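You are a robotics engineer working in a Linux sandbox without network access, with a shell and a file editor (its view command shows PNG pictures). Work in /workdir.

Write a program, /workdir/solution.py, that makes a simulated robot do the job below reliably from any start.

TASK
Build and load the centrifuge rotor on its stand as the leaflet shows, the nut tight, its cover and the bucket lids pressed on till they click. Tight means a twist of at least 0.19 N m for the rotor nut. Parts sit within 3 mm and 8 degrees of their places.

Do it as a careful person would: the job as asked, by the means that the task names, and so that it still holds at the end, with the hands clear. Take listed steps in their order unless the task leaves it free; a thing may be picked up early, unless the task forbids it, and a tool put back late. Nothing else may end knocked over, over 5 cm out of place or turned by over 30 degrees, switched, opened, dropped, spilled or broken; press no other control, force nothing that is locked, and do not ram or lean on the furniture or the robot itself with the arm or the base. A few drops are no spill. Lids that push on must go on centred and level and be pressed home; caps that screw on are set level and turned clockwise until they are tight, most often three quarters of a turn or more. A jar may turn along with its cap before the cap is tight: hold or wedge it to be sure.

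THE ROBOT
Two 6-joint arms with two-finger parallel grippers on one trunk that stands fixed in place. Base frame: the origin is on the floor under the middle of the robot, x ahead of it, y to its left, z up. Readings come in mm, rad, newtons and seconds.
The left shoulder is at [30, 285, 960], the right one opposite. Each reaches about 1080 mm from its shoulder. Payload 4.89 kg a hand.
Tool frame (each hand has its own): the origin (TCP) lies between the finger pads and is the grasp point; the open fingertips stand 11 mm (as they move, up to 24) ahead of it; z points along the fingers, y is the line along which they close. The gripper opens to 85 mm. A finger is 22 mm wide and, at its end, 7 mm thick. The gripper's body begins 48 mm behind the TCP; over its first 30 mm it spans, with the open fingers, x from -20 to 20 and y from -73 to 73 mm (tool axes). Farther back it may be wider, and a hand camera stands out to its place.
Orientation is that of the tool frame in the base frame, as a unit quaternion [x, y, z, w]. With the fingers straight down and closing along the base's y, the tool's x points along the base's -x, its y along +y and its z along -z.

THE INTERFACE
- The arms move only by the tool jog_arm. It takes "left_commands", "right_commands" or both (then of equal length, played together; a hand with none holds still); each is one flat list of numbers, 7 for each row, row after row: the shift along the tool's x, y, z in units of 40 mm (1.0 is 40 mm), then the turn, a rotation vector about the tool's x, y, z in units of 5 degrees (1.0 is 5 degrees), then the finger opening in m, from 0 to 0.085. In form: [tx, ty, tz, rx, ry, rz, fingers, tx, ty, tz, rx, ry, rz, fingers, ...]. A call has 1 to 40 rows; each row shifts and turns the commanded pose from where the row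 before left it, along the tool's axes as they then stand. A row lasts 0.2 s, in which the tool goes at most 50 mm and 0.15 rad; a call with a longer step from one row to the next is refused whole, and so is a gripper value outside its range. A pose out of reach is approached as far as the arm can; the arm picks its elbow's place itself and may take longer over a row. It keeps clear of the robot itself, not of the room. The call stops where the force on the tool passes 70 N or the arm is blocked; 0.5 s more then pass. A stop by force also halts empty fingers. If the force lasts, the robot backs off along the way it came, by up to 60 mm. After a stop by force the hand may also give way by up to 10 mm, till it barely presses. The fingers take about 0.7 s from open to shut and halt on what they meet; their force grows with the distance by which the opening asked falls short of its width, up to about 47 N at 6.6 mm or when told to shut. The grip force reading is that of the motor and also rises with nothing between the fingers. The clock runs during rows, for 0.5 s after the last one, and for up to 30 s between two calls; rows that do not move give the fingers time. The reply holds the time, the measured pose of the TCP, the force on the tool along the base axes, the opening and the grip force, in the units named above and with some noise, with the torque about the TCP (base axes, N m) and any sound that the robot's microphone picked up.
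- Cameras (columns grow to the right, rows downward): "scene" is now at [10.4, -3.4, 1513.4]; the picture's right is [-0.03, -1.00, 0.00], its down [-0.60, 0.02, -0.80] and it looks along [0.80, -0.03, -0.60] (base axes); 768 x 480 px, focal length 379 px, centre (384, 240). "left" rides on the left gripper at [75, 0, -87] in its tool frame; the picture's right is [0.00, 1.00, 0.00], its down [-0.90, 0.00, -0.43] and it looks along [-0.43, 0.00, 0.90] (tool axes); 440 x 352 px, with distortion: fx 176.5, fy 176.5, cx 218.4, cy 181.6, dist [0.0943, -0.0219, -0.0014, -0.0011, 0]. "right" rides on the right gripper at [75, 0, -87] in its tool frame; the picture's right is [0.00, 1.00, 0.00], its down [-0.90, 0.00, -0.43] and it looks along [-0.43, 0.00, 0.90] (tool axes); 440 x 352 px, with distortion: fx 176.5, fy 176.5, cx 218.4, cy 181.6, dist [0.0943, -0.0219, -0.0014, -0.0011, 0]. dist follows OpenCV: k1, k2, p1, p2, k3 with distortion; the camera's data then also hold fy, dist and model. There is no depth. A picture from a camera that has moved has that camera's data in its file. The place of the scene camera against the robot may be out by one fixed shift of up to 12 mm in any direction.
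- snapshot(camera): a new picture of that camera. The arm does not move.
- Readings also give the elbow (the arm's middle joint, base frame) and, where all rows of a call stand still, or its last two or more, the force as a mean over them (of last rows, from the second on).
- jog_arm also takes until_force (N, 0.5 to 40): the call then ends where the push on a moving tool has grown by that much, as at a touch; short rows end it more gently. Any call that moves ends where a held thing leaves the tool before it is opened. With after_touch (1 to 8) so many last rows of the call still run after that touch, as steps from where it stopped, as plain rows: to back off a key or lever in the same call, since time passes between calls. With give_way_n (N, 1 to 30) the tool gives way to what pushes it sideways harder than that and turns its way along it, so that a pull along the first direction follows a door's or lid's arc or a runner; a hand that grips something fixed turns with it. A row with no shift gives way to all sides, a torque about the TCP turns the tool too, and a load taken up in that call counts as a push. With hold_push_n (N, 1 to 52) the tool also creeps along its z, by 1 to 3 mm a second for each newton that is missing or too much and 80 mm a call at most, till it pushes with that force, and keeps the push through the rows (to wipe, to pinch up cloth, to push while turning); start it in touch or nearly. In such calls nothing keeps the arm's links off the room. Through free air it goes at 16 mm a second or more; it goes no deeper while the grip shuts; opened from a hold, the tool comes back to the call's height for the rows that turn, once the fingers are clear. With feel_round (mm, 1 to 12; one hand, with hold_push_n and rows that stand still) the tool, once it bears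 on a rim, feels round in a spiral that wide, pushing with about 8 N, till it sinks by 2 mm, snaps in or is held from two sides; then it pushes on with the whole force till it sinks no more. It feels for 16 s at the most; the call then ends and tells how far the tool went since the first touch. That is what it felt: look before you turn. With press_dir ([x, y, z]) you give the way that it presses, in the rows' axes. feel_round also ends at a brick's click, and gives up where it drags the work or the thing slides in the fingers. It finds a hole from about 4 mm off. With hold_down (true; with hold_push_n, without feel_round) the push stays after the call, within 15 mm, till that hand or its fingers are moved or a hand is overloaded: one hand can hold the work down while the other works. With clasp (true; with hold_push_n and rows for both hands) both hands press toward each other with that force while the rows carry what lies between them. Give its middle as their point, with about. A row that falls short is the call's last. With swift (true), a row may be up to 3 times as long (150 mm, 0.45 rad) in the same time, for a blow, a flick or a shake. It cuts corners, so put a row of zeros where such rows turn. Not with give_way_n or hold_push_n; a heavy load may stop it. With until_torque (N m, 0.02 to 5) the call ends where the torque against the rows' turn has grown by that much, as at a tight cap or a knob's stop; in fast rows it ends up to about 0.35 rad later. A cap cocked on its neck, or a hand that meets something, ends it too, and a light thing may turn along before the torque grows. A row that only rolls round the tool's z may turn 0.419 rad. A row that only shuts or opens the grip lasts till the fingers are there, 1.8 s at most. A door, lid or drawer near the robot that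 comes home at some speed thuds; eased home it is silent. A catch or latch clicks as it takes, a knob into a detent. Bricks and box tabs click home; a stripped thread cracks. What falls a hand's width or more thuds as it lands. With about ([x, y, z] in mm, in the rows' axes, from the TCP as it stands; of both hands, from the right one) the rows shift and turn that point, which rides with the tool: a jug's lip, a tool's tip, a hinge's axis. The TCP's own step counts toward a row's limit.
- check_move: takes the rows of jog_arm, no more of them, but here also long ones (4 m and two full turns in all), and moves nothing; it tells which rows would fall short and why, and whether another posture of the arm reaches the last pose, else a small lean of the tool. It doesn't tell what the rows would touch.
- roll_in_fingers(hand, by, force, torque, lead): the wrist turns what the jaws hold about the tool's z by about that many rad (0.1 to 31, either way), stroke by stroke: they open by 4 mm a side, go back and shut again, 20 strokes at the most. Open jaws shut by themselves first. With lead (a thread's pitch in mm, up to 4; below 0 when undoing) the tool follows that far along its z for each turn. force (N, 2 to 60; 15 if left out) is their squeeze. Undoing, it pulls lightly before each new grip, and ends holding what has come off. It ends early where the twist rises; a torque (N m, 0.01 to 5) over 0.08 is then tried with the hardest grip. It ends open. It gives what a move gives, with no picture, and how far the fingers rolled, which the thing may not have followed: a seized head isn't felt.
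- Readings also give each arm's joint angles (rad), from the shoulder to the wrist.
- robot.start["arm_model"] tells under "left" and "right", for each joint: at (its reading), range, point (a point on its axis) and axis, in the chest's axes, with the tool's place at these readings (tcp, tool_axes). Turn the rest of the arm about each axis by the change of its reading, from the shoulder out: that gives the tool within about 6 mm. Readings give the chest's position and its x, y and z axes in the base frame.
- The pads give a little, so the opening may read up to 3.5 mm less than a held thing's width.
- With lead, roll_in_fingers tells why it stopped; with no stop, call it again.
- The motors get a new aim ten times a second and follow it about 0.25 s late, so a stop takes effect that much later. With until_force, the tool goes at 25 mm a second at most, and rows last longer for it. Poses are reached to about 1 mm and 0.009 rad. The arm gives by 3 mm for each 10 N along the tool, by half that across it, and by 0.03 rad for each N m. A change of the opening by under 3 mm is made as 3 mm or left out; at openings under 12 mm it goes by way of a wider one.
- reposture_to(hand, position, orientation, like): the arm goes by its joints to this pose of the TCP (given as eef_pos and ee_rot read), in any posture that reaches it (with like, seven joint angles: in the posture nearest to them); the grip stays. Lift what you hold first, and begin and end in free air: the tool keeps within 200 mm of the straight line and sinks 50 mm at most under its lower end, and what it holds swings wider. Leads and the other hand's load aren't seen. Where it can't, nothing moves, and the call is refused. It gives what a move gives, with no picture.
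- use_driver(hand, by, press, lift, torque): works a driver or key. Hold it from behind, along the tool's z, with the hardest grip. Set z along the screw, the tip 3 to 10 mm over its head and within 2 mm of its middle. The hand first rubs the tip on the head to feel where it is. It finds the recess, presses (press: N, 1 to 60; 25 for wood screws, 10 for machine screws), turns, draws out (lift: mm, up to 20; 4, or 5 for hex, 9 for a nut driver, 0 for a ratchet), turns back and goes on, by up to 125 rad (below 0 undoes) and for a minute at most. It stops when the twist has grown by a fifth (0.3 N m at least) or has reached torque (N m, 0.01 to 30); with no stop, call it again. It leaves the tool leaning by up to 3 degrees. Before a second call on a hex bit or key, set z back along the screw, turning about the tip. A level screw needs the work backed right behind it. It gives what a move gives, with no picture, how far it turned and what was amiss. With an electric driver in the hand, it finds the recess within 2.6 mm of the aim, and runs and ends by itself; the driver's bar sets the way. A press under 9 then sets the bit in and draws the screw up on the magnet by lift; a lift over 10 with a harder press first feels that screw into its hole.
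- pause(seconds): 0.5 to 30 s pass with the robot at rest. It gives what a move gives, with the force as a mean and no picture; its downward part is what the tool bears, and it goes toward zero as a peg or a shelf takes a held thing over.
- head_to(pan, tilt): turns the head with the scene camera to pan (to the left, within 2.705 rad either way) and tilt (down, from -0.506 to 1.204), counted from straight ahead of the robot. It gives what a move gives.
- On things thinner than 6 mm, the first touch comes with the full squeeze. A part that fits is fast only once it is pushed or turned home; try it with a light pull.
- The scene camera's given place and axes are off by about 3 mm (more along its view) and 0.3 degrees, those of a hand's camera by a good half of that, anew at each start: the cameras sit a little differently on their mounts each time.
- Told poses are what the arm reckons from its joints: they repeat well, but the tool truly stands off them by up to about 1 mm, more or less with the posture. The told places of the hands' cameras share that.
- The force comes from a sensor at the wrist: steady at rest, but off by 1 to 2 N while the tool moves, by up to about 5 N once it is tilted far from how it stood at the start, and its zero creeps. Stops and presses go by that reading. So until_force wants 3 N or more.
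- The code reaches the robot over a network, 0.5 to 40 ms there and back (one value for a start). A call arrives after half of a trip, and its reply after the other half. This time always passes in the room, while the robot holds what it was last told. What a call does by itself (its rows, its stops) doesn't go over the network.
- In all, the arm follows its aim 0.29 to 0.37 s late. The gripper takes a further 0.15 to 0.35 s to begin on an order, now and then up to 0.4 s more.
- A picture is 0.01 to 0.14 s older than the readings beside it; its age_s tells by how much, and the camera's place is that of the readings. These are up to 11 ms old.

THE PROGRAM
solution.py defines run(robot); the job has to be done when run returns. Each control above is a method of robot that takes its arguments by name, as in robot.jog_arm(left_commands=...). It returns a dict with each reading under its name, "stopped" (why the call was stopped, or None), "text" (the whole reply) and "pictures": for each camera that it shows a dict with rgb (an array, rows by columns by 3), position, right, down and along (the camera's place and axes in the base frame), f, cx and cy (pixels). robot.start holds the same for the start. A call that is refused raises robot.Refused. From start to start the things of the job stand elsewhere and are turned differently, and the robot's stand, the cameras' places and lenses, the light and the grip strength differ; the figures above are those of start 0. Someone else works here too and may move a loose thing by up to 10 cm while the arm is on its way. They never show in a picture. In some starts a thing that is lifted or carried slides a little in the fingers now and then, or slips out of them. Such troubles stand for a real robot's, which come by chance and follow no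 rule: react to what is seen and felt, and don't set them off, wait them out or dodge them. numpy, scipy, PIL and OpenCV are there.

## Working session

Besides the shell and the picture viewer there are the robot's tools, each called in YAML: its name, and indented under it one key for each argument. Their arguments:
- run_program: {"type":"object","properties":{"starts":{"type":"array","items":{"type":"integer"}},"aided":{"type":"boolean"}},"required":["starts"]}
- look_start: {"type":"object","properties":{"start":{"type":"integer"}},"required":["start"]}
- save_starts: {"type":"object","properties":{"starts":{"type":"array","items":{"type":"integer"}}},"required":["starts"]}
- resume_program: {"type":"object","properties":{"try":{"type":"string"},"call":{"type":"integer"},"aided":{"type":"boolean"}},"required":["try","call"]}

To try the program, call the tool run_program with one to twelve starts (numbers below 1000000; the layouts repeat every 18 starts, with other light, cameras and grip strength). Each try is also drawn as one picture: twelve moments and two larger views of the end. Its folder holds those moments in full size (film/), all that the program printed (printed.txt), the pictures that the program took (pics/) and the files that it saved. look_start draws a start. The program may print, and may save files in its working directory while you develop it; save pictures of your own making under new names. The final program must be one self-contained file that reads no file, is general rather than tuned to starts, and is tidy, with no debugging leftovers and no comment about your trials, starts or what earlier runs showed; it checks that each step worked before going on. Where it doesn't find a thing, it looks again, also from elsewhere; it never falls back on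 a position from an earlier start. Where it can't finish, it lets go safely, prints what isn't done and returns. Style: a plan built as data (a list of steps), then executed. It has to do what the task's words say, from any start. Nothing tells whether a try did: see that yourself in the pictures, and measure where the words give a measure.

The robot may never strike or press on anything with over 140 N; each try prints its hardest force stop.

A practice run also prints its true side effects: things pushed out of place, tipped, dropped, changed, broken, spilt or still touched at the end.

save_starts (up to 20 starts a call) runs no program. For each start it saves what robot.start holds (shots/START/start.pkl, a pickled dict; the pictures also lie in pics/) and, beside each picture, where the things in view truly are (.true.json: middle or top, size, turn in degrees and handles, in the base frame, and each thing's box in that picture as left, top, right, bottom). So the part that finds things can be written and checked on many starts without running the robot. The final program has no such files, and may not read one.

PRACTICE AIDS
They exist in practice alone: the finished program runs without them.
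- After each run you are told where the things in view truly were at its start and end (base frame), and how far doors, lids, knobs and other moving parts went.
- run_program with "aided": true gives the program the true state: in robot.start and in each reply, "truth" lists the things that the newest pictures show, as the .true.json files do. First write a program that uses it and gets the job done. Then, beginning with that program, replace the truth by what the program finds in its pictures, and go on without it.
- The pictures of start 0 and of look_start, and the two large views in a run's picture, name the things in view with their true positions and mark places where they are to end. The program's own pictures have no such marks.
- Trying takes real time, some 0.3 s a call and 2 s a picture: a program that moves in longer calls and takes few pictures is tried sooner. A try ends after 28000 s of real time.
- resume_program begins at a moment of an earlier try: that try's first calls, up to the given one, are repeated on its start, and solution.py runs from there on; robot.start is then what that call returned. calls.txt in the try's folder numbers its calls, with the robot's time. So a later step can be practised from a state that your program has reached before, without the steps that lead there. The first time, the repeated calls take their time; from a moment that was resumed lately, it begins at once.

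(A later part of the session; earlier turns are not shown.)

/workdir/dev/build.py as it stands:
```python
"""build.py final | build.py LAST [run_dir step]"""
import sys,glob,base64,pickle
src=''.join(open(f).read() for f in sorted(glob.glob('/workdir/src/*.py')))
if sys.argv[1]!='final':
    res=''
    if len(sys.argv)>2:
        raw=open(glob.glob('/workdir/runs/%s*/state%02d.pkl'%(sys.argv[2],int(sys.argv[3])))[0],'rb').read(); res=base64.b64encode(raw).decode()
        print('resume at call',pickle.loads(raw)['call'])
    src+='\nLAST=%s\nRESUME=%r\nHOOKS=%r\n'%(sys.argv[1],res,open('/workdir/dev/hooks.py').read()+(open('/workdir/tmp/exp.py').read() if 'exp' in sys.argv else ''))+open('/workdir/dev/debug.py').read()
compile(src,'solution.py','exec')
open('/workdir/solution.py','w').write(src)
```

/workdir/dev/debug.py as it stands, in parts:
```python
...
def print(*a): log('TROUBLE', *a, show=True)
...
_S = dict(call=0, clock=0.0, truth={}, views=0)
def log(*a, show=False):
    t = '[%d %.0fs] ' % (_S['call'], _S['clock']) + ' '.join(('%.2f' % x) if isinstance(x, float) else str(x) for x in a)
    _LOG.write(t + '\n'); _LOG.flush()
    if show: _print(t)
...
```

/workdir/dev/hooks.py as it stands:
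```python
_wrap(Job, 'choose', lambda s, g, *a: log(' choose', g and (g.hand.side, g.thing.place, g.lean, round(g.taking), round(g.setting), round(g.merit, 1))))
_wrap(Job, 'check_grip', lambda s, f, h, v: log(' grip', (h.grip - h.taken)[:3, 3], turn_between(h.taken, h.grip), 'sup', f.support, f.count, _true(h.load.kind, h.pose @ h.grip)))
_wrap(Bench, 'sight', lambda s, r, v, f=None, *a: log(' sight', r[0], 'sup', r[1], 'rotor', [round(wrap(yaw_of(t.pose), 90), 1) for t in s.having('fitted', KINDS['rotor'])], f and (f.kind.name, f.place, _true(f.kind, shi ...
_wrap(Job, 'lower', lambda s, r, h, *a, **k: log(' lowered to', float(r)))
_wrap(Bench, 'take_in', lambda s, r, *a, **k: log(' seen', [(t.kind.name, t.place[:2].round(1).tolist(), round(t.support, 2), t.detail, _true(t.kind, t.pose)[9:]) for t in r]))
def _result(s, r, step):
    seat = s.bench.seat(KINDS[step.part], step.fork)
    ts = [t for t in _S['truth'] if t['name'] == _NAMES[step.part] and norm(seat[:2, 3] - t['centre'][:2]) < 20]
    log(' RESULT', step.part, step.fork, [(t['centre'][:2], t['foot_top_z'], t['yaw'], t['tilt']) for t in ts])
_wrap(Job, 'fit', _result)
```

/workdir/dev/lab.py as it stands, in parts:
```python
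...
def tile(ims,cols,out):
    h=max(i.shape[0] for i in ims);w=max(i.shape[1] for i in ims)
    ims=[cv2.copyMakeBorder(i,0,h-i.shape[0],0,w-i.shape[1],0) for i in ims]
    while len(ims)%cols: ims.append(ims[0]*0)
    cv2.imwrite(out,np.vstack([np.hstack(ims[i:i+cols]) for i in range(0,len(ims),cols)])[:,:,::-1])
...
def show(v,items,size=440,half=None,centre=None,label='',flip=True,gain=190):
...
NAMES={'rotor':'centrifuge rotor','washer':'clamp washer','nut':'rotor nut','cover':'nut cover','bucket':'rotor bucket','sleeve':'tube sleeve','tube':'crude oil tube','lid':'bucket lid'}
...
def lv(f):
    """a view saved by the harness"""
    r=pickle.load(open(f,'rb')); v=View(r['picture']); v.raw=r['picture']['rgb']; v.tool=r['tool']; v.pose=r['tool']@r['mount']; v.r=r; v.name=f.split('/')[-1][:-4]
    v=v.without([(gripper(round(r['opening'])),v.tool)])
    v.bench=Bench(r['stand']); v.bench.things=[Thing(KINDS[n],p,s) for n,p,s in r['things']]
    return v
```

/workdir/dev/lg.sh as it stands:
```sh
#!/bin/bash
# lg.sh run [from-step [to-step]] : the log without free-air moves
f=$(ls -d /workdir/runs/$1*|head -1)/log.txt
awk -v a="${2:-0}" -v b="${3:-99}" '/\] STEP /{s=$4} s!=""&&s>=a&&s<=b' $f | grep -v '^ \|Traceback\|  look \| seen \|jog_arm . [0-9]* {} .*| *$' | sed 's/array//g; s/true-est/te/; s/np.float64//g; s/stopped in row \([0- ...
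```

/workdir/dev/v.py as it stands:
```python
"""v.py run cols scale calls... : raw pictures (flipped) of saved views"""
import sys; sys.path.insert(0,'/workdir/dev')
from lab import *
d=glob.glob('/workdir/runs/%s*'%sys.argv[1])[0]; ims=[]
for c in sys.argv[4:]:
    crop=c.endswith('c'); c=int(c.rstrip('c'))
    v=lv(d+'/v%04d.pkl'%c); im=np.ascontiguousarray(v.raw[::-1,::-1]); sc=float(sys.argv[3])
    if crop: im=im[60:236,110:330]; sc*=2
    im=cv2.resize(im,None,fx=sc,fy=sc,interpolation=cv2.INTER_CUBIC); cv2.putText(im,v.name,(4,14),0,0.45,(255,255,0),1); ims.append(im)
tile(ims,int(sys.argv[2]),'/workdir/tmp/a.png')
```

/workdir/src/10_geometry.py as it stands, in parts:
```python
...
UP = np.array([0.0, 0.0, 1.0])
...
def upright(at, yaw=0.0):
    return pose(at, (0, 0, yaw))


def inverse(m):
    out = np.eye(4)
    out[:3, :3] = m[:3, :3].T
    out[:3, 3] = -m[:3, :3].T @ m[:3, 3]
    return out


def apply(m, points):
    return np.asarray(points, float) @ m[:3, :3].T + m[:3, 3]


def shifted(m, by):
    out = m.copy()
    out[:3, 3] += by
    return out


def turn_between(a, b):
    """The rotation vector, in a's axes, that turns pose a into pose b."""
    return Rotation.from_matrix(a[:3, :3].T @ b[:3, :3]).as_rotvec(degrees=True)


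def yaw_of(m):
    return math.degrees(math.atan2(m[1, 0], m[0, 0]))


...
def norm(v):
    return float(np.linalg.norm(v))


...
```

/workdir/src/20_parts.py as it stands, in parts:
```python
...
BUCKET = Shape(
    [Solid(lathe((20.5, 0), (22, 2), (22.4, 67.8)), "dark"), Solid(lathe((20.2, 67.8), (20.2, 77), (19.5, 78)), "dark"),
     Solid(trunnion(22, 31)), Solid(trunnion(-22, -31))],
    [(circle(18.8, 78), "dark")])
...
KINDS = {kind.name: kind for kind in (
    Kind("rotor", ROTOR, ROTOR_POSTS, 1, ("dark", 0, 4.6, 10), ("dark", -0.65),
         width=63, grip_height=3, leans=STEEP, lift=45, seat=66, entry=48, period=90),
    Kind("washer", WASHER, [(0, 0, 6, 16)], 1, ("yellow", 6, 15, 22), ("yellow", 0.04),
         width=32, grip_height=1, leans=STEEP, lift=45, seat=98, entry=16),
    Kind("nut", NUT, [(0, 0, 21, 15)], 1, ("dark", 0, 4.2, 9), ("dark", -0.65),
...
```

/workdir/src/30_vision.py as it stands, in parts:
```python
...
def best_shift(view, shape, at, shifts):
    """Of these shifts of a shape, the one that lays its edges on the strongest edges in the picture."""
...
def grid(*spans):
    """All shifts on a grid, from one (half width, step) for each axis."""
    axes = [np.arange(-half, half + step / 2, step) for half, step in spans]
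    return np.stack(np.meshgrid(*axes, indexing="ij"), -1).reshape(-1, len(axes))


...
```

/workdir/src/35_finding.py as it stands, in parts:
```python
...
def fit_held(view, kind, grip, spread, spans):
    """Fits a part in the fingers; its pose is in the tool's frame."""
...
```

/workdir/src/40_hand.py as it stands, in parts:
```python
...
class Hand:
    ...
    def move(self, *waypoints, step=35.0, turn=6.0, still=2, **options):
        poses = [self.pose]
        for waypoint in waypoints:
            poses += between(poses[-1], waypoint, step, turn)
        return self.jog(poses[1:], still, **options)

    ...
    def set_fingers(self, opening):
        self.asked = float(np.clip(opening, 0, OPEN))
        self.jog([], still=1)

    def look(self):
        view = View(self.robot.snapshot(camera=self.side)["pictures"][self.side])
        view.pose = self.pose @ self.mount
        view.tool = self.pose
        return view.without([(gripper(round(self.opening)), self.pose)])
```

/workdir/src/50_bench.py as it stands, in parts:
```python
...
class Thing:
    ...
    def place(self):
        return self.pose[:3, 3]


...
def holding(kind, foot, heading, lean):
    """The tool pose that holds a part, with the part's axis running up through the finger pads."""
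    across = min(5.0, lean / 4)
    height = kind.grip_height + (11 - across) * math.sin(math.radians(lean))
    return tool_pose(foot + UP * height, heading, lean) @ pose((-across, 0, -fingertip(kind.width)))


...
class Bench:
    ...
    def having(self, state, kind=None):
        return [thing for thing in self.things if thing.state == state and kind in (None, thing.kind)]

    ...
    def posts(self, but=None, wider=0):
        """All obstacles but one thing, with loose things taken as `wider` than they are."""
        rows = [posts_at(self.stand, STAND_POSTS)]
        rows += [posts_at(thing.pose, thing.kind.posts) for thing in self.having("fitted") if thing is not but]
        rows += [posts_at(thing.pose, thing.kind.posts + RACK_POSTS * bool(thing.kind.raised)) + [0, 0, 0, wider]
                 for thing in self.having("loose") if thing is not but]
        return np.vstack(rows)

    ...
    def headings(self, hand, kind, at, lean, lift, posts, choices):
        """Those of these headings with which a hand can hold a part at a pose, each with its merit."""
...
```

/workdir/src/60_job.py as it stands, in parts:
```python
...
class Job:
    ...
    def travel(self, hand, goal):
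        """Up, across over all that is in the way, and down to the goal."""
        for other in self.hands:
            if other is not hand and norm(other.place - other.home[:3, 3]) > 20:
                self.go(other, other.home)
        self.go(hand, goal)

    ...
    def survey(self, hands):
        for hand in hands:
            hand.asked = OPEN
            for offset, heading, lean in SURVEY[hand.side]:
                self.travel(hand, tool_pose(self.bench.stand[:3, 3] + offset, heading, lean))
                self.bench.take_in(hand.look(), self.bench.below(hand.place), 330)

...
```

```bash
cd /workdir && cat dev/lab.py; cat tmp/plan.py; nproc; free -g; ls shots/0 shots/0/pics; cat shots/0/pics/000_scene.true.json | head -60
```

```text
import glob,pickle,sys
exec(''.join(open(f).read() for f in sorted(glob.glob('/workdir/src/*.py'))),globals())
np.set_printoptions(suppress=True,precision=2,linewidth=170)
def tile(ims,cols,out):
    h=max(i.shape[0] for i in ims);w=max(i.shape[1] for i in ims)
    ims=[cv2.copyMakeBorder(i,0,h-i.shape[0],0,w-i.shape[1],0) for i in ims]
    while len(ims)%cols: ims.append(ims[0]*0)
    cv2.imwrite(out,np.vstack([np.hstack(ims[i:i+cols]) for i in range(0,len(ims),cols)])[:,:,::-1])
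def loadv(f):
    r=pickle.load(open(f,'rb')); v=View(list(r['pictures'].values())[0]); v.r=r
    if 'p' in r:
        v.tool=pose(r['p']); v.tool[:3,:3]=r['R']; v.opening=r['opening']
        if 'gripper' in globals(): v.free=1-v.mask(gripper(round(v.opening)),v.tool,3)
    return v
def show(v,items,size=440,half=None,centre=None,label='',flip=True,gain=190):
    pts=[edge_points(v,s,a) for s,a in items]
    allp=np.vstack([p[1] for p in pts]) if pts else np.zeros((0,2))
    if centre is None: centre=(allp.min(0)+allp.max(0))/2 if len(allp) else v.centre
    if half is None: half=np.ptp(allp,axis=0).max()/2+8 if len(allp) else 200
    sc=size/2/half*(-1 if flip else 1)
    M=np.array([[sc,0,size/2-centre[0]*sc],[0,sc,size/2-centre[1]*sc]])
    src=v.rgb*gain; src=src+(1-v.free[...,None])*np.array([30,0,30])
    im=cv2.warpAffine(src.clip(0,255).astype(np.uint8),M,(size,size),flags=cv2.INTER_CUBIC)
    for P,px,n,t in pts:
        if not len(px): continue
        o,s=find_edges(v,px,n,t,1.5)
        for q,oo,ss in zip(px,o,s):
            cv2.circle(im,tuple(np.rint((M[:,:2]@q+M[:,2])*4).astype(int)),4,(0,255,0) if abs(oo)<.9 and ss>.015 else (255,0,0),-1,shift=2)
    cv2.putText(im,label,(4,14),0,0.45,(255,255,0),1)
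    return im
def dimfit(make,d0,views,place,spread,spans=(2,1.5,1.5,1.5),start=None,dspread=2.0,verbose=True):
    """coordinate-free dims fit: make(dims)->Shape; place(x)->[(view,cam,at)]"""
    d=np.array(d0,float); x=np.zeros(len(spread)) if start is None else np.array(start,float); spread=np.array(spread,float)
    for span in spans:
        S=make(d); Sd=[make(d+0.1*e) for e in np.eye(len(d))]
        rows=[];ms=[];ws=[]
        L=place(x); Lx=[place(x+0.01*e) for e in np.eye(len(x))]
        for i,(v,cam,at) in enumerate(L):
            v.pose=cam; P,px,n,t=edge_points(v,S,at,1.0)
            if not len(P): continue
            o,s=find_edges(v,px,n,t,span)
            J=[((v.pixels(apply(inverse(l[i][1])@l[i][2],P))-px)*n).sum(-1)/.01 for l in Lx]
            for S2 in Sd:
                P2,px2,n2,t2=edge_points(v,S2,at,0.5)
                dd=np.linalg.norm(P[:,None]-P2[None],axis=-1); k=dd.argmin(1)
                J.append(np.where(dd.min(1)<1.5,((px2[k]-px)*(n+n2[k])/2).sum(-1),0).clip(-.4,.4)/.1)
            rows.append(np.stack(J,-1));ms.append(-o);ws.append(np.clip((s-.008)/.04,0,1))
        J=np.vstack(rows);m=np.concatenate(ms);w0=np.concatenate(ws); ch=np.zeros(J.shape[1])
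        pr=np.r_[spread,np.full(len(d),dspread)]
        for _ in range(6):
            w=w0/(1+((m+J@ch)/.6)**2)**2/.25
            ch=-np.linalg.solve(J.T@(J*w[:,None])+np.diag(pr**-2),J.T@(w*m)+np.r_[x,d-d0]/pr**2)
        x=x+ch[:len(x)];d=d+ch[len(x):]; r=m+J@ch; g=(abs(r)<.9)&(w0>.2)
    if verbose: print('dims',d,'x',x,'sup %.2f rms %.2f'%(g.mean(),np.sqrt((r[g]**2).mean())))
    return d,x
def fingercal(views,rot=(0,0,0)):
    keep=[v.free for v in views]
    for v in views: v.free=np.zeros_like(v.free); v.free[200:252]=1
    f=fit_edges(lambda x:[(v,v.told@pose(x,rot),FINGERTIPS,v.tool) for v in views],[3,3,3],(6,4,3,2,1.5))
    for v,k in zip(views,keep): v.free=k
    return pose(f.values,rot),f
def loaddata(d):
    data,truth=pickle.load(open(d+'/data.pkl','rb')); V={}
    for k,r in data.items():
        v=View(list(r['pictures'].values())[0]); v.raw=list(r['pictures'].values())[0]['rgb']; v.name=k
        if 'p' in r:
            v.tool=pose(r['p']); v.tool[:3,:3]=r['R']; v.opening=r['opening']; v.free=1-v.mask(gripper(round(v.opening)),v.tool,3)
        V[k]=v
    return V,truth
NAMES={'rotor':'centrifuge rotor','washer':'clamp washer','nut':'rotor nut','cover':'nut cover','bucket':'rotor bucket','sleeve':'tube sleeve','tube':'crude oil tube','lid':'bucket lid'}
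def remount(V,names):
    v=V[names[0]]; m0=inverse(v.tool)@v.told
    import copy
    w=copy.copy(v); w.free=np.zeros_like(v.free); w.free[200:252]=1; w.pose=m0
    sh,_=best_shift(w,FINGERTIPS,np.eye(4),grid((6,.75),(6,.75),(6,1.5)))
    m0=shifted(m0,-sh)
    f=fit_edges(lambda x:[(w,shifted(m0,x),FINGERTIPS,np.eye(4))],[3,3,3],(3,2,1.5))
    for k in names: V[k].pose=V[k].tool@shifted(m0,f.values)
    return f
def lv(f):
    """a view saved by the harness"""
    r=pickle.load(open(f,'rb')); v=View(r['picture']); v.raw=r['picture']['rgb']; v.tool=r['tool']; v.pose=r['tool']@r['mount']; v.r=r; v.name=f.split('/')[-1][:-4]
    v=v.without([(gripper(round(r['opening'])),v.tool)])
    v.bench=Bench(r['stand']); v.bench.things=[Thing(KINDS[n],p,s) for n,p,s in r['things']]
    return v
import sys,time,json; sys.path.insert(0,'dev')
from lab import *
class Rb: pass
for k in range(18):
    r=pickle.load(open('shots/%d/start.pkl'%k,'rb')); rb=Rb(); rb.start=r
    hands=[Hand(rb,'left'),Hand(rb,'right')]
    B=Bench(upright((820,50,900))); seen=set()
    for cam in ('scene','left','right'):
        for t in json.load(open('shots/%d/pics/000_%s.true.json'%(k,cam)))['things']:
            n=[a for a,b in NAMES.items() if b==t['name']]
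            if not n or tuple(t['centre']) in seen: continue
            seen.add(tuple(t['centre']))
            B.things.append(Thing(KINDS[n[0]],upright([*t['centre'][:2],t['foot_top_z'][0]],t['yaw'])))
    out=[];t0=time.time()
    for n,fork in [(n,None) for n in('rotor','washer','nut','cover')]+[(n,f) for n in('bucket','sleeve','tube','lid') for f in (0,1,3,2)]:
        kind=KINDS[n]; seat=B.seat(kind,fork)
        ts=B.having('loose',kind)
        gs=[g for h in hands for t in ts for g in B.grasps(h,t,seat,kind.entry)]
        if not ts: out.append(n[0]+'?'); B.things.append(Thing(kind,seat,'fitted')); continue
        if not gs: out.append(n[0].upper()+'!!!'); t=ts[0]
        else:
            g=max(gs,key=lambda g:g.merit); t=g.thing; out.append('%s%s%d/%d/%d(%d)'%(n[0],g.hand.side[0].upper(),g.lean,g.taking,g.setting,g.merit))
        t.pose=seat;t.state='fitted'
    print(k,' '.join(out) if k<5 else [ (i,o) for i,o in enumerate(out) if '!' in o],round(time.time()-t0))
2
               total        used        free      shared  buff/cache   available
Mem:               3           0           3           0           0           3
Swap:              0           0           0
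shots/0:
pics
start.pkl

shots/0/pics:
000_left.json
000_left.png
000_left.true.json
000_right.json
000_right.png
000_right.true.json
000_scene.json
000_scene.png
000_scene.true.json
{"time_s": 0.0, "things": [{"name": "centrifuge rotor", "centre": [693.0, 324.0, 916.0], "size": [164.0, 164.0, 32.0], "yaw": -81.0, "tilt": 0, "foot_top_z": [900.0, 932.0], "box": [196, 244, 272, 298]}, {"name": "clamp washer", "centre": [697.0, 80.0, 903.0], "size": [32.0, 32.0, 6.0], "yaw": -97.0, "tilt": 0, "foot_top_z": [900.0, 906.0], "box": [333, 263, 346, 274]}, {"name": "rotor bucket", "centre": [967.0, -128.0, 939.0], "size": [45.0, 62.0, 78.0], "yaw": -112.0, "tilt": 0, "foot_top_z": [900.0, 978.0], "box": [407, 181, 423, 211]}, {"name": "tube sleeve", "centre": [868.0, -181.0, 923.0], "size": [41.0, 41.0, 47.0], "yaw": -119.0, "tilt": 0, "foot_top_z": [900.0, 947.0], "box": [430, 208, 445, 230]}, {"name": "crude oil tube", "centre": [854.0, 449.0, 956.0], "size": [30.0, 30.0, 105.0], "yaw": -67.0, "tilt": 0, "foot_top_z": [904.0, 1009.0], "box": [188, 197, 208, 225]}, {"name": "rotor bucket", "centre": [977.0, -231.0, 939.0], "size": [45.0, 62.0, 78.0], "yaw": -100.0, "tilt": 0, "foot_top_z": [900.0, 978.0], "box": [440, 183, 444, 207]}, {"name": "tube sleeve", "centre": [789.0, -131.0, 923.0], "size": [41.0, 41.0, 47.0], "yaw": -98.0, "tilt": 0, "foot_top_z": [900.0, 947.0], "box": [415, 225, 431, 248]}, {"name": "crude oil tube", "centre": [876.0, 397.0, 956.0], "size": [30.0, 30.0, 105.0], "yaw": -67.0, "tilt": 0, "foot_top_z": [904.0, 1009.0], "box": [212, 193, 230, 220]}, {"name": "rotor bucket", "centre": [931.0, -310.0, 939.0], "size": [45.0, 62.0, 78.0], "yaw": -95.0, "tilt": 0, "foot_top_z": [900.0, 978.0], "box": [470, 186, 489, 216]}, {"name": "tube sleeve", "centre":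 [823.0, -263.0, 923.0], "size": [41.0, 41.0, 47.0], "yaw": -91.0, "tilt": 0, "foot_top_z": [900.0, 947.0], "box": [463, 216, 480, 238]}, {"name": "crude oil tube", "centre": [898.0, 346.0, 956.0], "size": [30.0, 30.0, 105.0], "yaw": -67.0, "tilt": 0, "foot_top_z": [904.0, 1009.0], "box": [234, 188, 247, 215]}, {"name": "rotor bucket", "centre": [847.0, -429.0, 939.0], "size": [45.0, 62.0, 78.0], "yaw": -113.0, "tilt": 0, "foot_top_z": [900.0, 978.0], "box": [519, 203, 541, 232]}, {"name": "tube sleeve", "centre": [746.0, -260.0, 923.0], "size": [41.0, 41.0, 47.0], "yaw": -100.0, "tilt": 0, "foot_top_z": [900.0, 947.0], "box": [468, 233, 486, 257]}, {"name": "crude oil tube", "centre": [920.0, 295.0, 956.0], "size": [30.0, 30.0, 105.0], "yaw": -67.0, "tilt": 0, "foot_top_z": [904.0, 1009.0], "box": [256, 184, 271, 210]}, {"name": "rotor nut", "centre": [736.0, 168.0, 910.0], "size": [30.0, 30.0, 21.0], "yaw": -83.0, "tilt": 0, "foot_top_z": [900.0, 921.0], "box": [298, 251, 311, 263]}, {"name": "nut cover", "centre": [717.0, -48.0, 906.0], "size": [29.0, 29.0, 13.0], "yaw": -66.0, "tilt": 0, "foot_top_z": [900.0, 913.0], "box": [386, 255, 398, 266]}]}
```

View /workdir/start0/pics/000_scene.png

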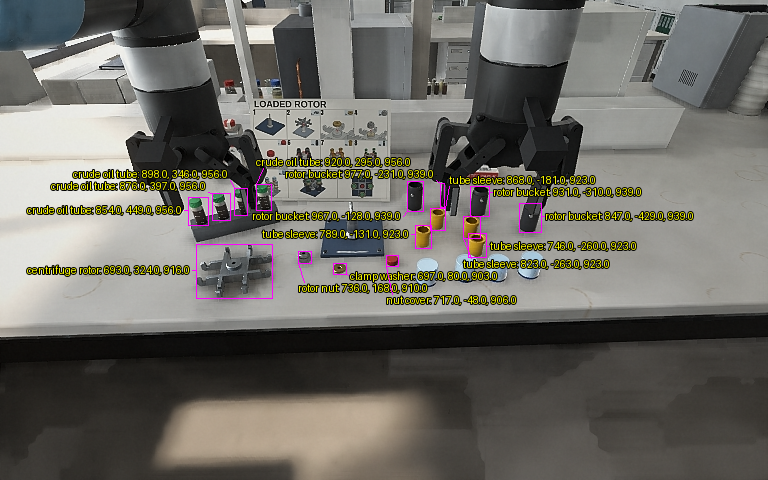

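```bash
cd /workdir && for s in 1 3 6; do echo == $s; W=230 dev/lg.sh 016_start$s 4 | grep -v 'jog_arm' | head -60; done
```

```text
== 1
[102 378s] STEP 4 bucket 0
[102 378s] choose ('right', ([ 929.63, -364.08, 900.38]), 28, -68, 30, (23.1))
[112 404s] grip [ 0.53 -0.23 -0.38] [ 0.16 -0.24 1.12] sup 0.98 158 te [-0.61 -0.56 -1.04] dyaw -1.9 tilt 0
[114 410s] grip [ 0.01 -0.01 -0.05] [-0.04 0.08 3.19] sup 1.00 158 te [ 0.32 -0.3 -0.91] dyaw -5.2 tilt 0
[114 410s] sight [-0.55 0.93 0.49] sup 0.81 rotor [0.1] None
[152 471s] TROUBLE bucket: the bucket does not go onto its seat
[152 471s] FAILED 4 Trouble('still holding')
<run_path>.Trouble: the bucket does not go onto its seat

During handling of the above exception, another exception occurred:

<run_path>.Trouble: still holding

== 3
[106 388s] STEP 4 bucket 0
[106 388s] choose ('left', ([858.21, -98.47, 900.04]), 32, -8, -80, (20.7))
[108 394s] TROUBLE bucket: the bucket is not where it was
[108 394s] choose ('right', ([ 859.61, -216.03, 900.18]), 28, 95, 20, (21.8))
[117 419s] TROUBLE bucket: the bucket has slipped out of the fingers
[119 421s] choose ('right', ([ 951.68, -409.87, 899.88]), 32, 59, 0, (21.0))
[127 436s] grip [ 0.26 0.19 -0.3 ] [0.02 0.7 1.29] sup 0.96 165 te [-0.96 -0.88 -0.24] dyaw -3.0 tilt 0
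[129 442s] grip [-0.21 0.01 0.11] [-0.09 -0.4 -8.49] sup 0.88 164 te [-0.74 -0.38 -0.43] dyaw 5.1 tilt 0
[129 442s] sight [-0. -0.01 -0.29] sup 0.76 rotor [0.4] None
[157 490s] TROUBLE bucket: the bucket does not go onto its seat
[157 490s] FAILED 4 Trouble('still holding')
<run_path>.Trouble: the bucket does not go onto its seat

During handling of the above exception, another exception occurred:

<run_path>.Trouble: still holding

== 6
[105 382s] STEP 4 bucket 0
[105 382s] choose ('left', ([865.7 , -94.13, 899.42]), 28, -49, 10, (24.7))
[115 401s] grip [ 0.05 -0.16 -0.17] [ 0.09 0.04 -7.67] sup 0.93 159 te [-0.15 0.71 -0.06] dyaw 7.8 tilt 0
[117 405s] TROUBLE bucket: the bucket has slid
[117 405s] FAILED 4 Trouble('still holding')
<run_path>.Trouble: the bucket has slid

During handling of the above exception, another exception occurred:

<run_path>.Trouble: still holding
```

```bash
cd /workdir && python3 dev/v.py 016_start6 3 1.3 107 115 117 ; ls runs/016_start6 runs/016_start3; W=230 dev/lg.sh 016_start3 4 | head -20
```

```text
runs/016_start3:
calls.txt
film
film.png
log.txt
pics
printed.txt
solution.py
state00.pkl
state01.pkl
state02.pkl
state03.pkl
state04.pkl
v0006.pkl
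v0008.pkl
v0010.pkl
v0012.pkl
v0014.pkl
v0017.pkl
v0019.pkl
v0021.pkl
v0023.pkl
v0025.pkl
v0027.pkl
v0033.pkl
v0035.pkl
v0043.pkl
v0045.pkl
v0053.pkl
v0055.pkl
v0061.pkl
v0063.pkl
v0070.pkl
v0072.pkl
v0081.pkl
v0083.pkl
v0089.pkl
v0091.pkl
v0106.pkl
v0108.pkl
v0111.pkl
v0117.pkl
v0119.pkl
v0121.pkl
v0127.pkl
v0129.pkl

runs/016_start6:
calls.txt
film
film.png
log.txt
pics
printed.txt
solution.py
state00.pkl
state01.pkl
state02.pkl
state03.pkl
state04.pkl
v0006.pkl
v0008.pkl
v0010.pkl
v0012.pkl
v0014.pkl
v0017.pkl
v0019.pkl
v0021.pkl
v0023.pkl
v0025.pkl
v0027.pkl
v0033.pkl
v0035.pkl
v0041.pkl
v0043.pkl
v0051.pkl
v0053.pkl
v0060.pkl
v0062.pkl
v0069.pkl
v0071.pkl
v0080.pkl
v0082.pkl
v0088.pkl
v0090.pkl
v0105.pkl
v0107.pkl
v0115.pkl
v0117.pkl
[106 388s] STEP 4 bucket 0
[106 388s] choose ('left', ([858.21, -98.47, 900.04]), 32, -8, -80, (20.7))
[108 394s] TROUBLE bucket: the bucket is not where it was
[108 394s] choose ('right', ([ 859.61, -216.03, 900.18]), 28, 95, 20, (21.8))
[113 414s] jog_arm r 9 {'until_force': 8} [ 858.8 -220.8 993.1] F [ 1.3 -0.7 -0.3] o 56.10 | 
[116 419s] jog_arm r 9 {} [ 859. -221.1 1077.5] F [ 1.5 -1.1 -0.7] o 28.80 | stopped in row 9 (right hand): the held thing left the tool; the commanded pose is now the measured one
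[117 419s] TROUBLE bucket: the bucket has slipped out of the fingers
[119 421s] choose ('right', ([ 951.68, -409.87, 899.88]), 32, 59, 0, (21.0))
[123 430s] jog_arm r 9 {'until_force': 8} [ 947.6 -416.7 993.6] F [ 0.9 -1.9 -1.1] o 56.10 | 
[127 436s] grip [ 0.26 0.19 -0.3 ] [0.02 0.7 1.29] sup 0.96 165 te [-0.96 -0.88 -0.24] dyaw -3.0 tilt 0
[129 442s] grip [-0.21 0.01 0.11] [-0.09 -0.4 -8.49] sup 0.88 164 te [-0.74 -0.38 -0.43] dyaw 5.1 tilt 0
[129 442s] sight [-0. -0.01 -0.29] sup 0.76 rotor [0.4] None
[131 451s] jog_arm r 36 {'until_force': 6} [ 879.8 49. 1023.8] F [-0.5 -0.7 -1.1] o 40.90 | touch@35
[134 456s] jog_arm r 9 {'until_force': 6} [ 879.7 49.3 1023.4] F [-0.4 -1.2 -1.4] o 40.90 | touch@7
[136 458s] jog_arm r 7 {'until_force': 6} [ 880. 49.6 1022.9] F [-3.2 -1.6 -1. ] o 40.90 | touch@6
[138 461s] jog_arm r 7 {'until_force': 6} [ 879.7 49.7 1023. ] F [ 0.1 0.4 -0.5] o 40.90 | touch@5
[140 464s] jog_arm r 7 {'until_force': 6} [ 879.7 49.5 1022.8] F [ 0. -0.4 -0.7] o 40.90 | touch@5
[143 468s] jog_arm r 9 {'until_force': 6} [ 878.5 49.3 1023.4] F [-0.7 -1.1 -2.5] o 40.90 | touch@6
[146 473s] jog_arm r 11 {'until_force': 6} [ 878.4 51.3 1022.1] F [-0.3 -1.1 -1.5] o 40.90 | touch@9
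[149 478s] jog_arm r 10 {'until_force': 6} [ 879.1 48. 1023.2] F [-0.1 -0.3 -0.5] o 40.90 | touch@8
```

View /workdir/tmp/a.png

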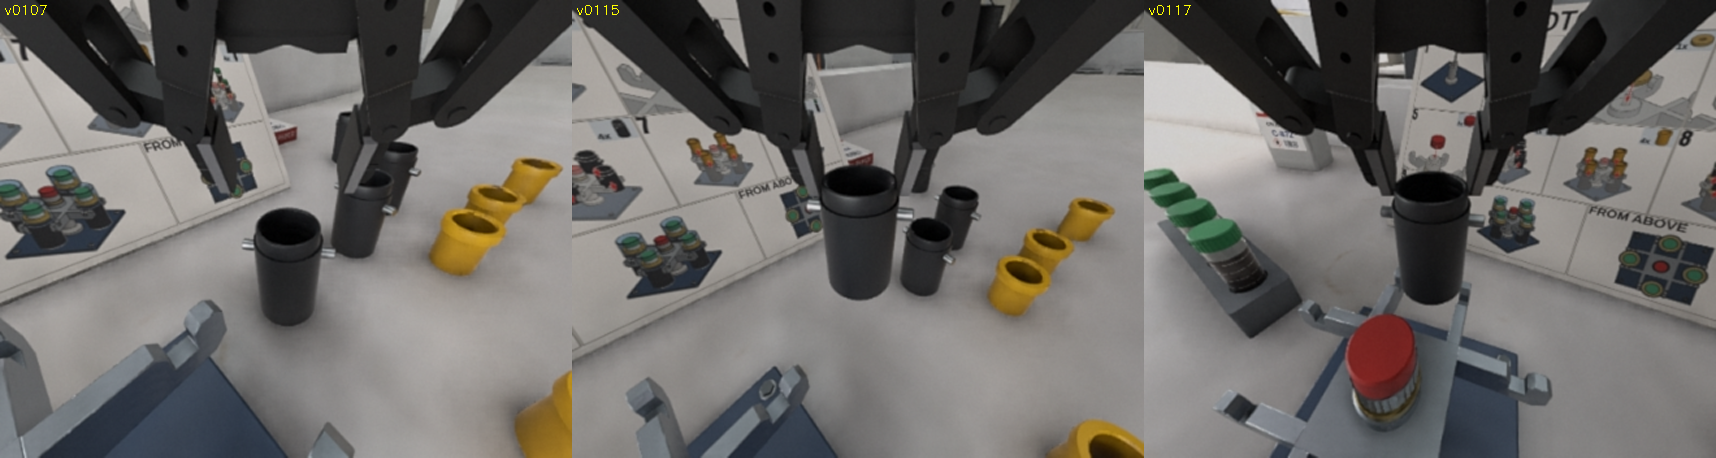

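```bash
cd /workdir && cat > tmp/t.py <<'E'
import sys; sys.path.insert(0,'dev')
from lab import *
ims=[]
for f in ('runs/016_start6/v0115.pkl','runs/016_start6/v0117.pkl','runs/016_start2/v0033.pkl'):
    v=lv(f); kind=KINDS[v.r['load']]; g=v.r['grip']
    at=v.tool@g
    sh,sc=best_shift(v,kind.shape,at,grid((8,1),(8,1),(14,1)))
    g2=inverse(v.tool)@shifted(at,sh)
    h=fit_held(v,kind,g2,[3,.5,3,.5,4,.5],(4,3,2,1.5))
    at2=v.tool@h.pose
    print(f,sh,sc,'moved',at2[:3,3]-at[:3,3],turn_between(g,h.pose),h.support,h.count,v.r['opening'])
    print([ (t['centre'],t['foot_top_z'],t['tilt'],t['yaw']) for t in v.r['truth'] if t['name']==NAMES[kind.name] and norm(at[:2,3]-t['centre'][:2])<30], apply(at,[0,0,kind.height/2]))
    ims.append(show(v,[(kind.shape,at2)]))
tile(ims,3,'tmp/a.png')
E
python3 tmp/t.py; cat runs/016_start3/printed.txt; cat runs/016_start2/log.txt | tail -22 | cut -c1-200
```

```text
runs/016_start6/v0115.pkl [ 0. -1.  0.] 0.9343623506365037 moved [-0.26  0.    0.24] [ 0.09  0.12 -0.02] 0.9245283018867925 159 40.5
[([866.0, -95.0, 1024.0], [985.0, 1063.0], 0, -57.0)] [ 866.32  -95.74 1023.94]
runs/016_start6/v0117.pkl [ 0.  0. -4.] 0.9375514442883743 moved [-1.06 -0.31 -3.85] [ 0.24 -0.86 -0.01] 0.9570552147239264 163 40.0
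[([885.0, 48.0, 1036.0], [997.0, 1076.0], 1, 7.0)] [ 886.57   48.05 1039.55]
runs/016_start2/v0033.pkl [-1.  0. -5.] 0.5663794764188055 moved [ 0.12  0.   -5.27] [-0.64 -0.69  0.11] 0.6973684210526315 532 62.3
[([691.0, 295.0, 956.0], [939.0, 973.0], 1, -85.0)] [692.12 294.95 961.26]
[108 394s] TROUBLE bucket: the bucket is not where it was
[117 419s] TROUBLE bucket: the bucket has slipped out of the fingers
[157 490s] TROUBLE bucket: the bucket does not go onto its seat
[157 490s] FAILED 4 Trouble('still holding')
  File "solution.py", line 1026, in fetch
    self.check_grip(hand, hand.look())
    ~~~~~~~~~~~~~~~^^^^^^^^^^^^^^^^^^^
  File "solution.py", line 1216, in g
    r = f(self, *a, **k); after(self, r, *a, **k); return r
  File "solution.py", line 1036, in check_grip
    raise Trouble(f"the {kind.name} has slid")
<run_path>.Trouble: the rotor has slid

During handling of the above exception, another exception occurred:

Traceback (most recent call last):
  File "solution.py", line 1261, in run
    job.carry_out(step)
    ~~~~~~~~~~~~~^^^^^^
  File "solution.py", line 1145, in carry_out
    self.recover()
    ~~~~~~~~~~~~^^
  File "solution.py", line 1132, in recover
    raise Trouble("still holding")
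<run_path>.Trouble: still holding
```

View /workdir/tmp/a.png

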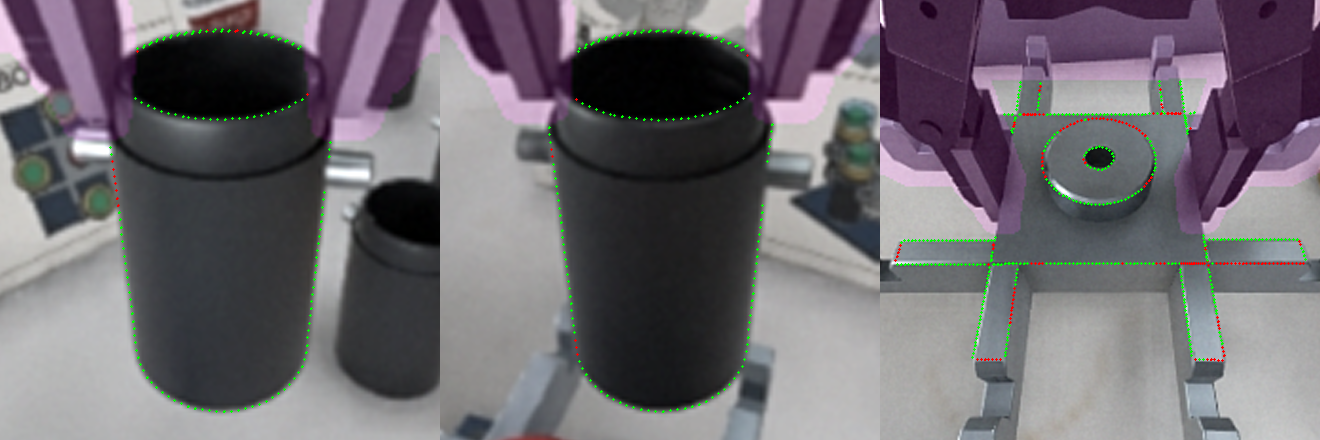

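```bash
cd /workdir && cat > tmp/exp.py <<'E'

def experiment(job, robot, L, R):
    import dataclasses
    B = job.bench; hand = R
    job.survey([R])
    kind = dataclasses.replace(KINDS['bucket'], width=44.8, grip_height=30)
    ts = B.having('loose', KINDS['bucket'])
    best = None
    for t in ts:
        for lean in (16, 20, 24, 28):
            hs = B.headings(hand, kind, t.pose, lean, 90, B.posts(but=t), yaw_of(t.pose) + np.array([90, 270, 70, 110, 250, 290]))
            for h, m in hs.items():
                if best is None or m > best[0]: best = m, t, h, lean
    m, t, h, lean = best
    log('best', m, t.place, h, lean)
    def truth():
        ts = [x for x in _S['truth'] if x['name'] == 'rotor bucket']
        x = min(ts, key=lambda x: norm(hand.place[:2] - x['centre'][:2])); return x
    hand.asked = 70
    job.travel(hand, shifted(holding(kind, t.place, h, lean), UP * 70))
    for cycle in range(14):
        hand.look(); x = truth()
        if x['tilt'] > 10: log('tipped', x); break
        goal = holding(kind, np.array([*x['centre'][:2], 900]), h, lean)
        hand.move(shifted(goal, UP * 70), goal, step=10); hand.set_fingers(0)
        g = inverse(hand.pose) @ upright([*x['centre'][:2], 900], x['yaw']); out = []
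        for way in ([shifted(goal, UP * 90)], [shifted(goal, [-100, 0, 160]), shifted(goal, [-100, 150, 160])], [shifted(goal, [-100, 0, 160]), shifted(goal, UP * 90)]):
            hand.move(*way, step=20)
            v = hand.look()
            if hand.opening < 38: out.append('LOST'); break
            at = v.tool @ g
            sh, sc = best_shift(v, BUCKET, at, grid((6, 1), (6, 1), (30, 1)))
            f = fit_held(v, kind, inverse(v.tool) @ shifted(at, sh), [3, .5, 3, .5, 6, .01], (4, 3, 2, 1.5))
            out.append('%s %s %.2f o%.1f' % (((v.tool @ f.pose) - at)[:3, 3].round(1), turn_between(g, f.pose).round(1), f.support, hand.opening))
        log('CYCLE', cycle, out)
        if out[-1] != 'LOST':
            hand.move(shifted(goal, UP * 30), step=15); hand.move(shifted(goal, UP * -2), step=3, until_force=5)
        hand.set_fingers(70); hand.move(shifted(goal, UP * 90), step=15)
E
python3 dev/build.py 5 016_start3 4 exp
```

```text
resume at call 106
```

resume_program:
  try: "016_start3"
  call: 106
  aided: true

```text
start 3: the program ran to its end; ended at 420 s after 14 calls; force stops 0; side effects: none; picture: runs/017_start3/film.png
truly, at the start (base frame, mm): centrifuge rotor middle [710.0, 344.0, 916.0], turned -73.0 degrees; clamp washer middle [686.0, 159.0, 903.0], turned -124.0 degrees; rotor bucket middle [858.0, -100.0, 939.0], turned -106.0 degrees; tube sleeve middle [760.0, -139.0, 923.0], turned -99.0 degrees; crude oil tube middle [864.0, 390.0, 956.0], turned -64.0 degrees; rotor bucket middle [962.0, -198.0, 939.0], turned -69.0 degrees; tube sleeve middle [773.0, -226.0, 923.0], turned -94.0 degrees; crude oil tube middle [888.0, 339.0, 956.0], turned -64.0 degrees; rotor bucket middle [858.0, -215.0, 939.0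], turned -107.0 degrees; tube sleeve middle [841.0, -300.0, 923.0], turned -63.0 degrees; crude oil tube middle [913.0, 289.0, 956.0], turned -64.0 degrees; rotor bucket middle [951.0, -410.0, 939.0], turned -122.0 degrees; tube sleeve middle [721.0, -417.0, 923.0], turned -101.0 degrees; crude oil tube middle [937.0, 238.0, 957.0], turned -64.0 degrees; rotor nut middle [647.0, 67.0, 910.0], turned -72.0 degrees; nut cover middle [661.0, -24.0, 906.0], turned -83.0 degrees
truly, at the end (base frame, mm): centrifuge rotor middle [820.0, 50.0, 982.0], turned -90.0 degrees; clamp washer middle [820.0, 50.0, 1001.0], turned -144.0 degrees; rotor bucket middle [858.0, -100.0, 939.0], turned -106.0 degrees; tube sleeve middle [760.0, -139.0, 923.0], turned -99.0 degrees; crude oil tube middle [864.0, 390.0, 956.0], turned -64.0 degrees; rotor bucket middle [962.0, -198.0, 939.0], turned -69.0 degrees; tube sleeve middle [773.0, -226.0, 923.0], turned -94.0 degrees; crude oil tube middle [888.0, 339.0, 956.0], turned -64.0 degrees; rotor bucket middle [858.0, -215.0, 939.0], turned -107.0 degrees; tube sleeve middle [841.0, -300.0, 923.0], turned -63.0 degrees; crude oil tube middle [913.0, 289.0, 956.0], turned -64.0 degrees; rotor bucket middle [843.0, -523.0, 923.0], turned -41.0 degrees; tube sleeve middle [721.0, -417.0, 923.0], turned -101.0 degrees; crude oil tube middle [937.0, 238.0, 957.0], turned -64.0 degrees; rotor nut middle [820.0, 50.0, 1015.0], turned -62.0 degrees; nut cover middle [820.0, 50.0, 1025.0], turned -63.0 degrees
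```

```bash
cd /workdir && grep -v ' seen ' runs/017_start3/log.txt | cut -c1-260; cat runs/017_start3/calls.txt | tail -15 | cut -c1-200
```

```text
[107 394s]     jog_arm l 28 {} [ 451.4  451.8 1250.2] F [1.  0.3 0.1] T [-0.06  0.16 -0.01] o 0.00 | 
[108 400s]     jog_arm r 22 {} [ 861.2 -249.9 1160. ] F [ 0.2 -0.9 -0.5] T [0.11 0.03 0.06] o 85.20 | 
[109 400s]   look right
[110 403s]     jog_arm r 11 {} [ 741.6 -230.2 1159.3] F [ 0.9 -0.5  0.1] T [ 0.05  0.11 -0.02] o 85.20 | 
[111 403s]   look right
[111 403s] best 13.21 [ 952.17 -409.85  899.52] 348.80 16
[112 408s]     jog_arm r 18 {} [ 950.2 -408.7 1023.5] F [-0.1 -0.9 -0.6] T [ 0.1  -0.06  0.04] o 70.40 | 
[113 408s]   look right
[114 413s]     jog_arm r 17 {} [ 893.9 -463.6  953.5] F [-0.4 -0.6 -0.3] T [ 0.06 -0.07  0.03] o 70.40 | 
[115 415s]     jog_arm r 1 {} [ 893.9 -463.6  953.7] F [-0.3 -0.2 -0.3] T [ 0.   -0.04  0.01] o 45.00 | 
[116 417s]     jog_arm r 7 {} [ 893.6 -463.5 1043.5] F [-0.1 -0.4 -1.3] T [ 0.04 -0.05  0.03] o 34.40 | stopped in row 7 (right hand): the held thing left the tool; the commanded pose is now the measured one
[117 417s]   look right
[117 417s] CYCLE 0 ['LOST']
[118 419s]     jog_arm r 1 {} [ 893.7 -463.3 1043.4] F [-0.2 -0.3 -1.1] T [ 0.02 -0.07  0.05] o 70.70 | 
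[119 420s]     jog_arm r 3 {} [ 893.6 -463.4 1043.4] F [-0.1 -0.6 -1.2] T [ 0.06 -0.06  0.05] o 70.70 | 
[120 420s]   look right
[120 420s] tipped {'name': 'rotor bucket', 'centre': [843.0, -523.0, 923.0], 'size': [45.0, 62.0, 78.0], 'yaw': -41.0, 'tilt': 90, 'foot_top_z': [887.0, 958.0]}
106 387.6 s snapshot
107 394.2 s jog_arm
108 399.5 s jog_arm
109 399.5 s snapshot
110 403.0 s jog_arm
111 403.1 s snapshot
112 408.5 s jog_arm
113 408.5 s snapshot
114 412.6 s jog_arm
115 414.8 s jog_arm
116 416.6 s jog_arm
117 416.6 s snapshot
118 418.6 s jog_arm
119 419.9 s jog_arm
120 419.9 s snapshot
```

View /workdir/runs/017_start3/film.png

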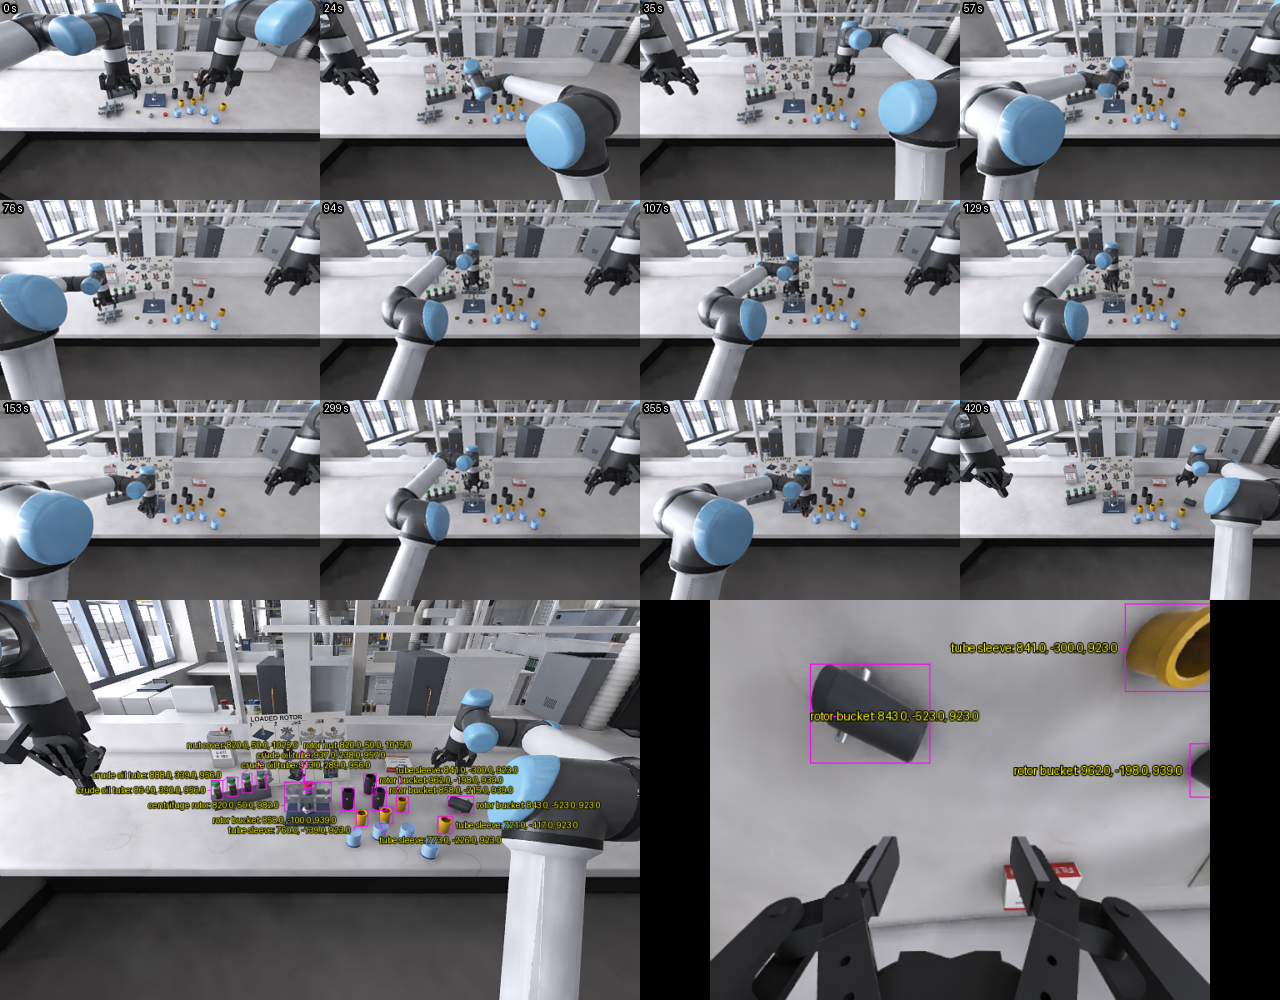

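```bash
cd /workdir && cat > tmp/exp.py <<'E'

def experiment(job, robot, L, R):
    import dataclasses
    B = job.bench; hand = R
    job.survey([R])
    kind = dataclasses.replace(KINDS['bucket'], width=44.8, grip_height=30)
    def truth():
        ts = [x for x in _S['truth'] if x['name'] == 'rotor bucket']
        x = min(ts, key=lambda x: norm(hand.place[:2] - x['centre'][:2])); return x
    cycle = 0
    while cycle < 16:
        best = None
        for t in B.having('loose', KINDS['bucket']):
            for lean in (16, 20, 24, 28):
                hs = B.headings(hand, kind, t.pose, lean, 90, B.posts(but=t), yaw_of(t.pose) + np.array([90, 270, 70, 110, 250, 290]))
                for h, m in hs.items():
                    if best is None or m > best[0]: best = m, t, h, lean
        if best is None: break
        m, t, h, lean = best
        log('best', m, t.place, h, lean)
        hand.asked = 70
        job.travel(hand, shifted(holding(kind, t.place, h, lean), UP * 70))
        while cycle < 16:
            cycle += 1
            hand.look(); x = truth()
            if x['tilt'] > 10: log('tipped', x); B.things.remove(t); break
            goal = holding(kind, np.array([*x['centre'][:2], 900]), h, lean)
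            hand.move(shifted(goal, UP * 70), goal, step=10); hand.set_fingers(0)
            g = inverse(hand.pose) @ upright([*x['centre'][:2], 900], x['yaw']); out = []
            for way in ([shifted(goal, UP * 90)], [shifted(goal, [-100, 0, 160]), shifted(goal, [-100, 150, 160]), shifted(goal, [-100, 0, 160]), shifted(goal, UP * 90)]):
                hand.move(*way, step=20)
                v = hand.look()
                if hand.opening < 38: out.append('LOST'); break
                at = v.tool @ g
                sh, sc = best_shift(v, BUCKET, at, grid((6, 1), (6, 1), (30, 1)))
                f = fit_held(v, kind, inverse(v.tool) @ shifted(at, sh), [3, .5, 3, .5, 6, .01], (4, 3, 2, 1.5))
                out.append('%s %s %.2f o%.1f' % (((v.tool @ f.pose) - at)[:3, 3].round(1), turn_between(g, f.pose).round(1), f.support, hand.opening))
            log('CYCLE', cycle, out)
            if out[-1] != 'LOST':
                hand.move(shifted(goal, UP * 30), step=15); hand.move(shifted(goal, UP * -2), step=3, until_force=5)
            hand.set_fingers(70); hand.move(shifted(goal, UP * 90), step=15)
            if out[-1] == 'LOST':
                hand.look(); log('fell', truth()); B.things.remove(t); break
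E
python3 dev/build.py 5 016_start3 4 exp
```

```text
resume at call 106
```

resume_program:
  try: "016_start3"
  call: 106
  aided: true

```text
start 3: the program ran to its end; ended at 781 s after 179 calls; force stops 0; side effects: none; picture: runs/018_start3/film.png
truly, at the start (base frame, mm): centrifuge rotor middle [710.0, 344.0, 916.0], turned -73.0 degrees; clamp washer middle [686.0, 159.0, 903.0], turned -124.0 degrees; rotor bucket middle [858.0, -100.0, 939.0], turned -106.0 degrees; tube sleeve middle [760.0, -139.0, 923.0], turned -99.0 degrees; crude oil tube middle [864.0, 390.0, 956.0], turned -64.0 degrees; rotor bucket middle [962.0, -198.0, 939.0], turned -69.0 degrees; tube sleeve middle [773.0, -226.0, 923.0], turned -94.0 degrees; crude oil tube middle [888.0, 339.0, 956.0], turned -64.0 degrees; rotor bucket middle [858.0, -215.0, 939.0], turned -107.0 degrees; tube sleeve middle [841.0, -300.0, 923.0], turned -63.0 degrees; crude oil tube middle [913.0, 289.0, 956.0], turned -64.0 degrees; rotor bucket middle [951.0, -410.0, 939.0], turned -122.0 degrees; tube sleeve middle [721.0, -417.0, 923.0], turned -101.0 degrees; crude oil tube middle [937.0, 238.0, 957.0], turned -64.0 degrees; rotor nut middle [647.0, 67.0, 910.0], turned -72.0 degrees; nut cover middle [661.0, -24.0, 906.0], turned -83.0 degrees
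truly, at the end (base frame, mm): centrifuge rotor middle [820.0, 50.0, 982.0], turned -90.0 degrees; clamp washer middle [820.0, 50.0, 1001.0], turned -144.0 degrees; rotor bucket middle [858.0, -100.0, 939.0], turned -106.0 degrees; tube sleeve middle [760.0, -139.0, 923.0], turned -99.0 degrees; crude oil tube middle [864.0, 390.0, 956.0], turned -64.0 degrees; rotor bucket middle [962.0, -200.0, 939.0], turned -61.0 degrees; tube sleeve middle [773.0, -226.0, 923.0], turned -94.0 degrees; crude oil tube middle [888.0, 339.0, 956.0], turned -64.0 degrees; rotor bucket middle [858.0, -215.0, 939.0], turned -107.0 degrees; tube sleeve middle [841.0, -300.0, 923.0], turned -63.0 degrees; crude oil tube middle [913.0, 289.0, 956.0], turned -64.0 degrees; rotor bucket middle [724.0, -589.0, 923.0], turned -26.0 degrees; crude oil tube middle [937.0, 238.0, 957.0], turned -64.0 degrees; rotor nut middle [820.0, 50.0, 1015.0], turned -62.0 degrees; nut cover middle [820.0, 50.0, 1025.0], turned -63.0 degrees; bucket lid middle [659.0, -103.0, 924.0], turned -111.0 degrees
```

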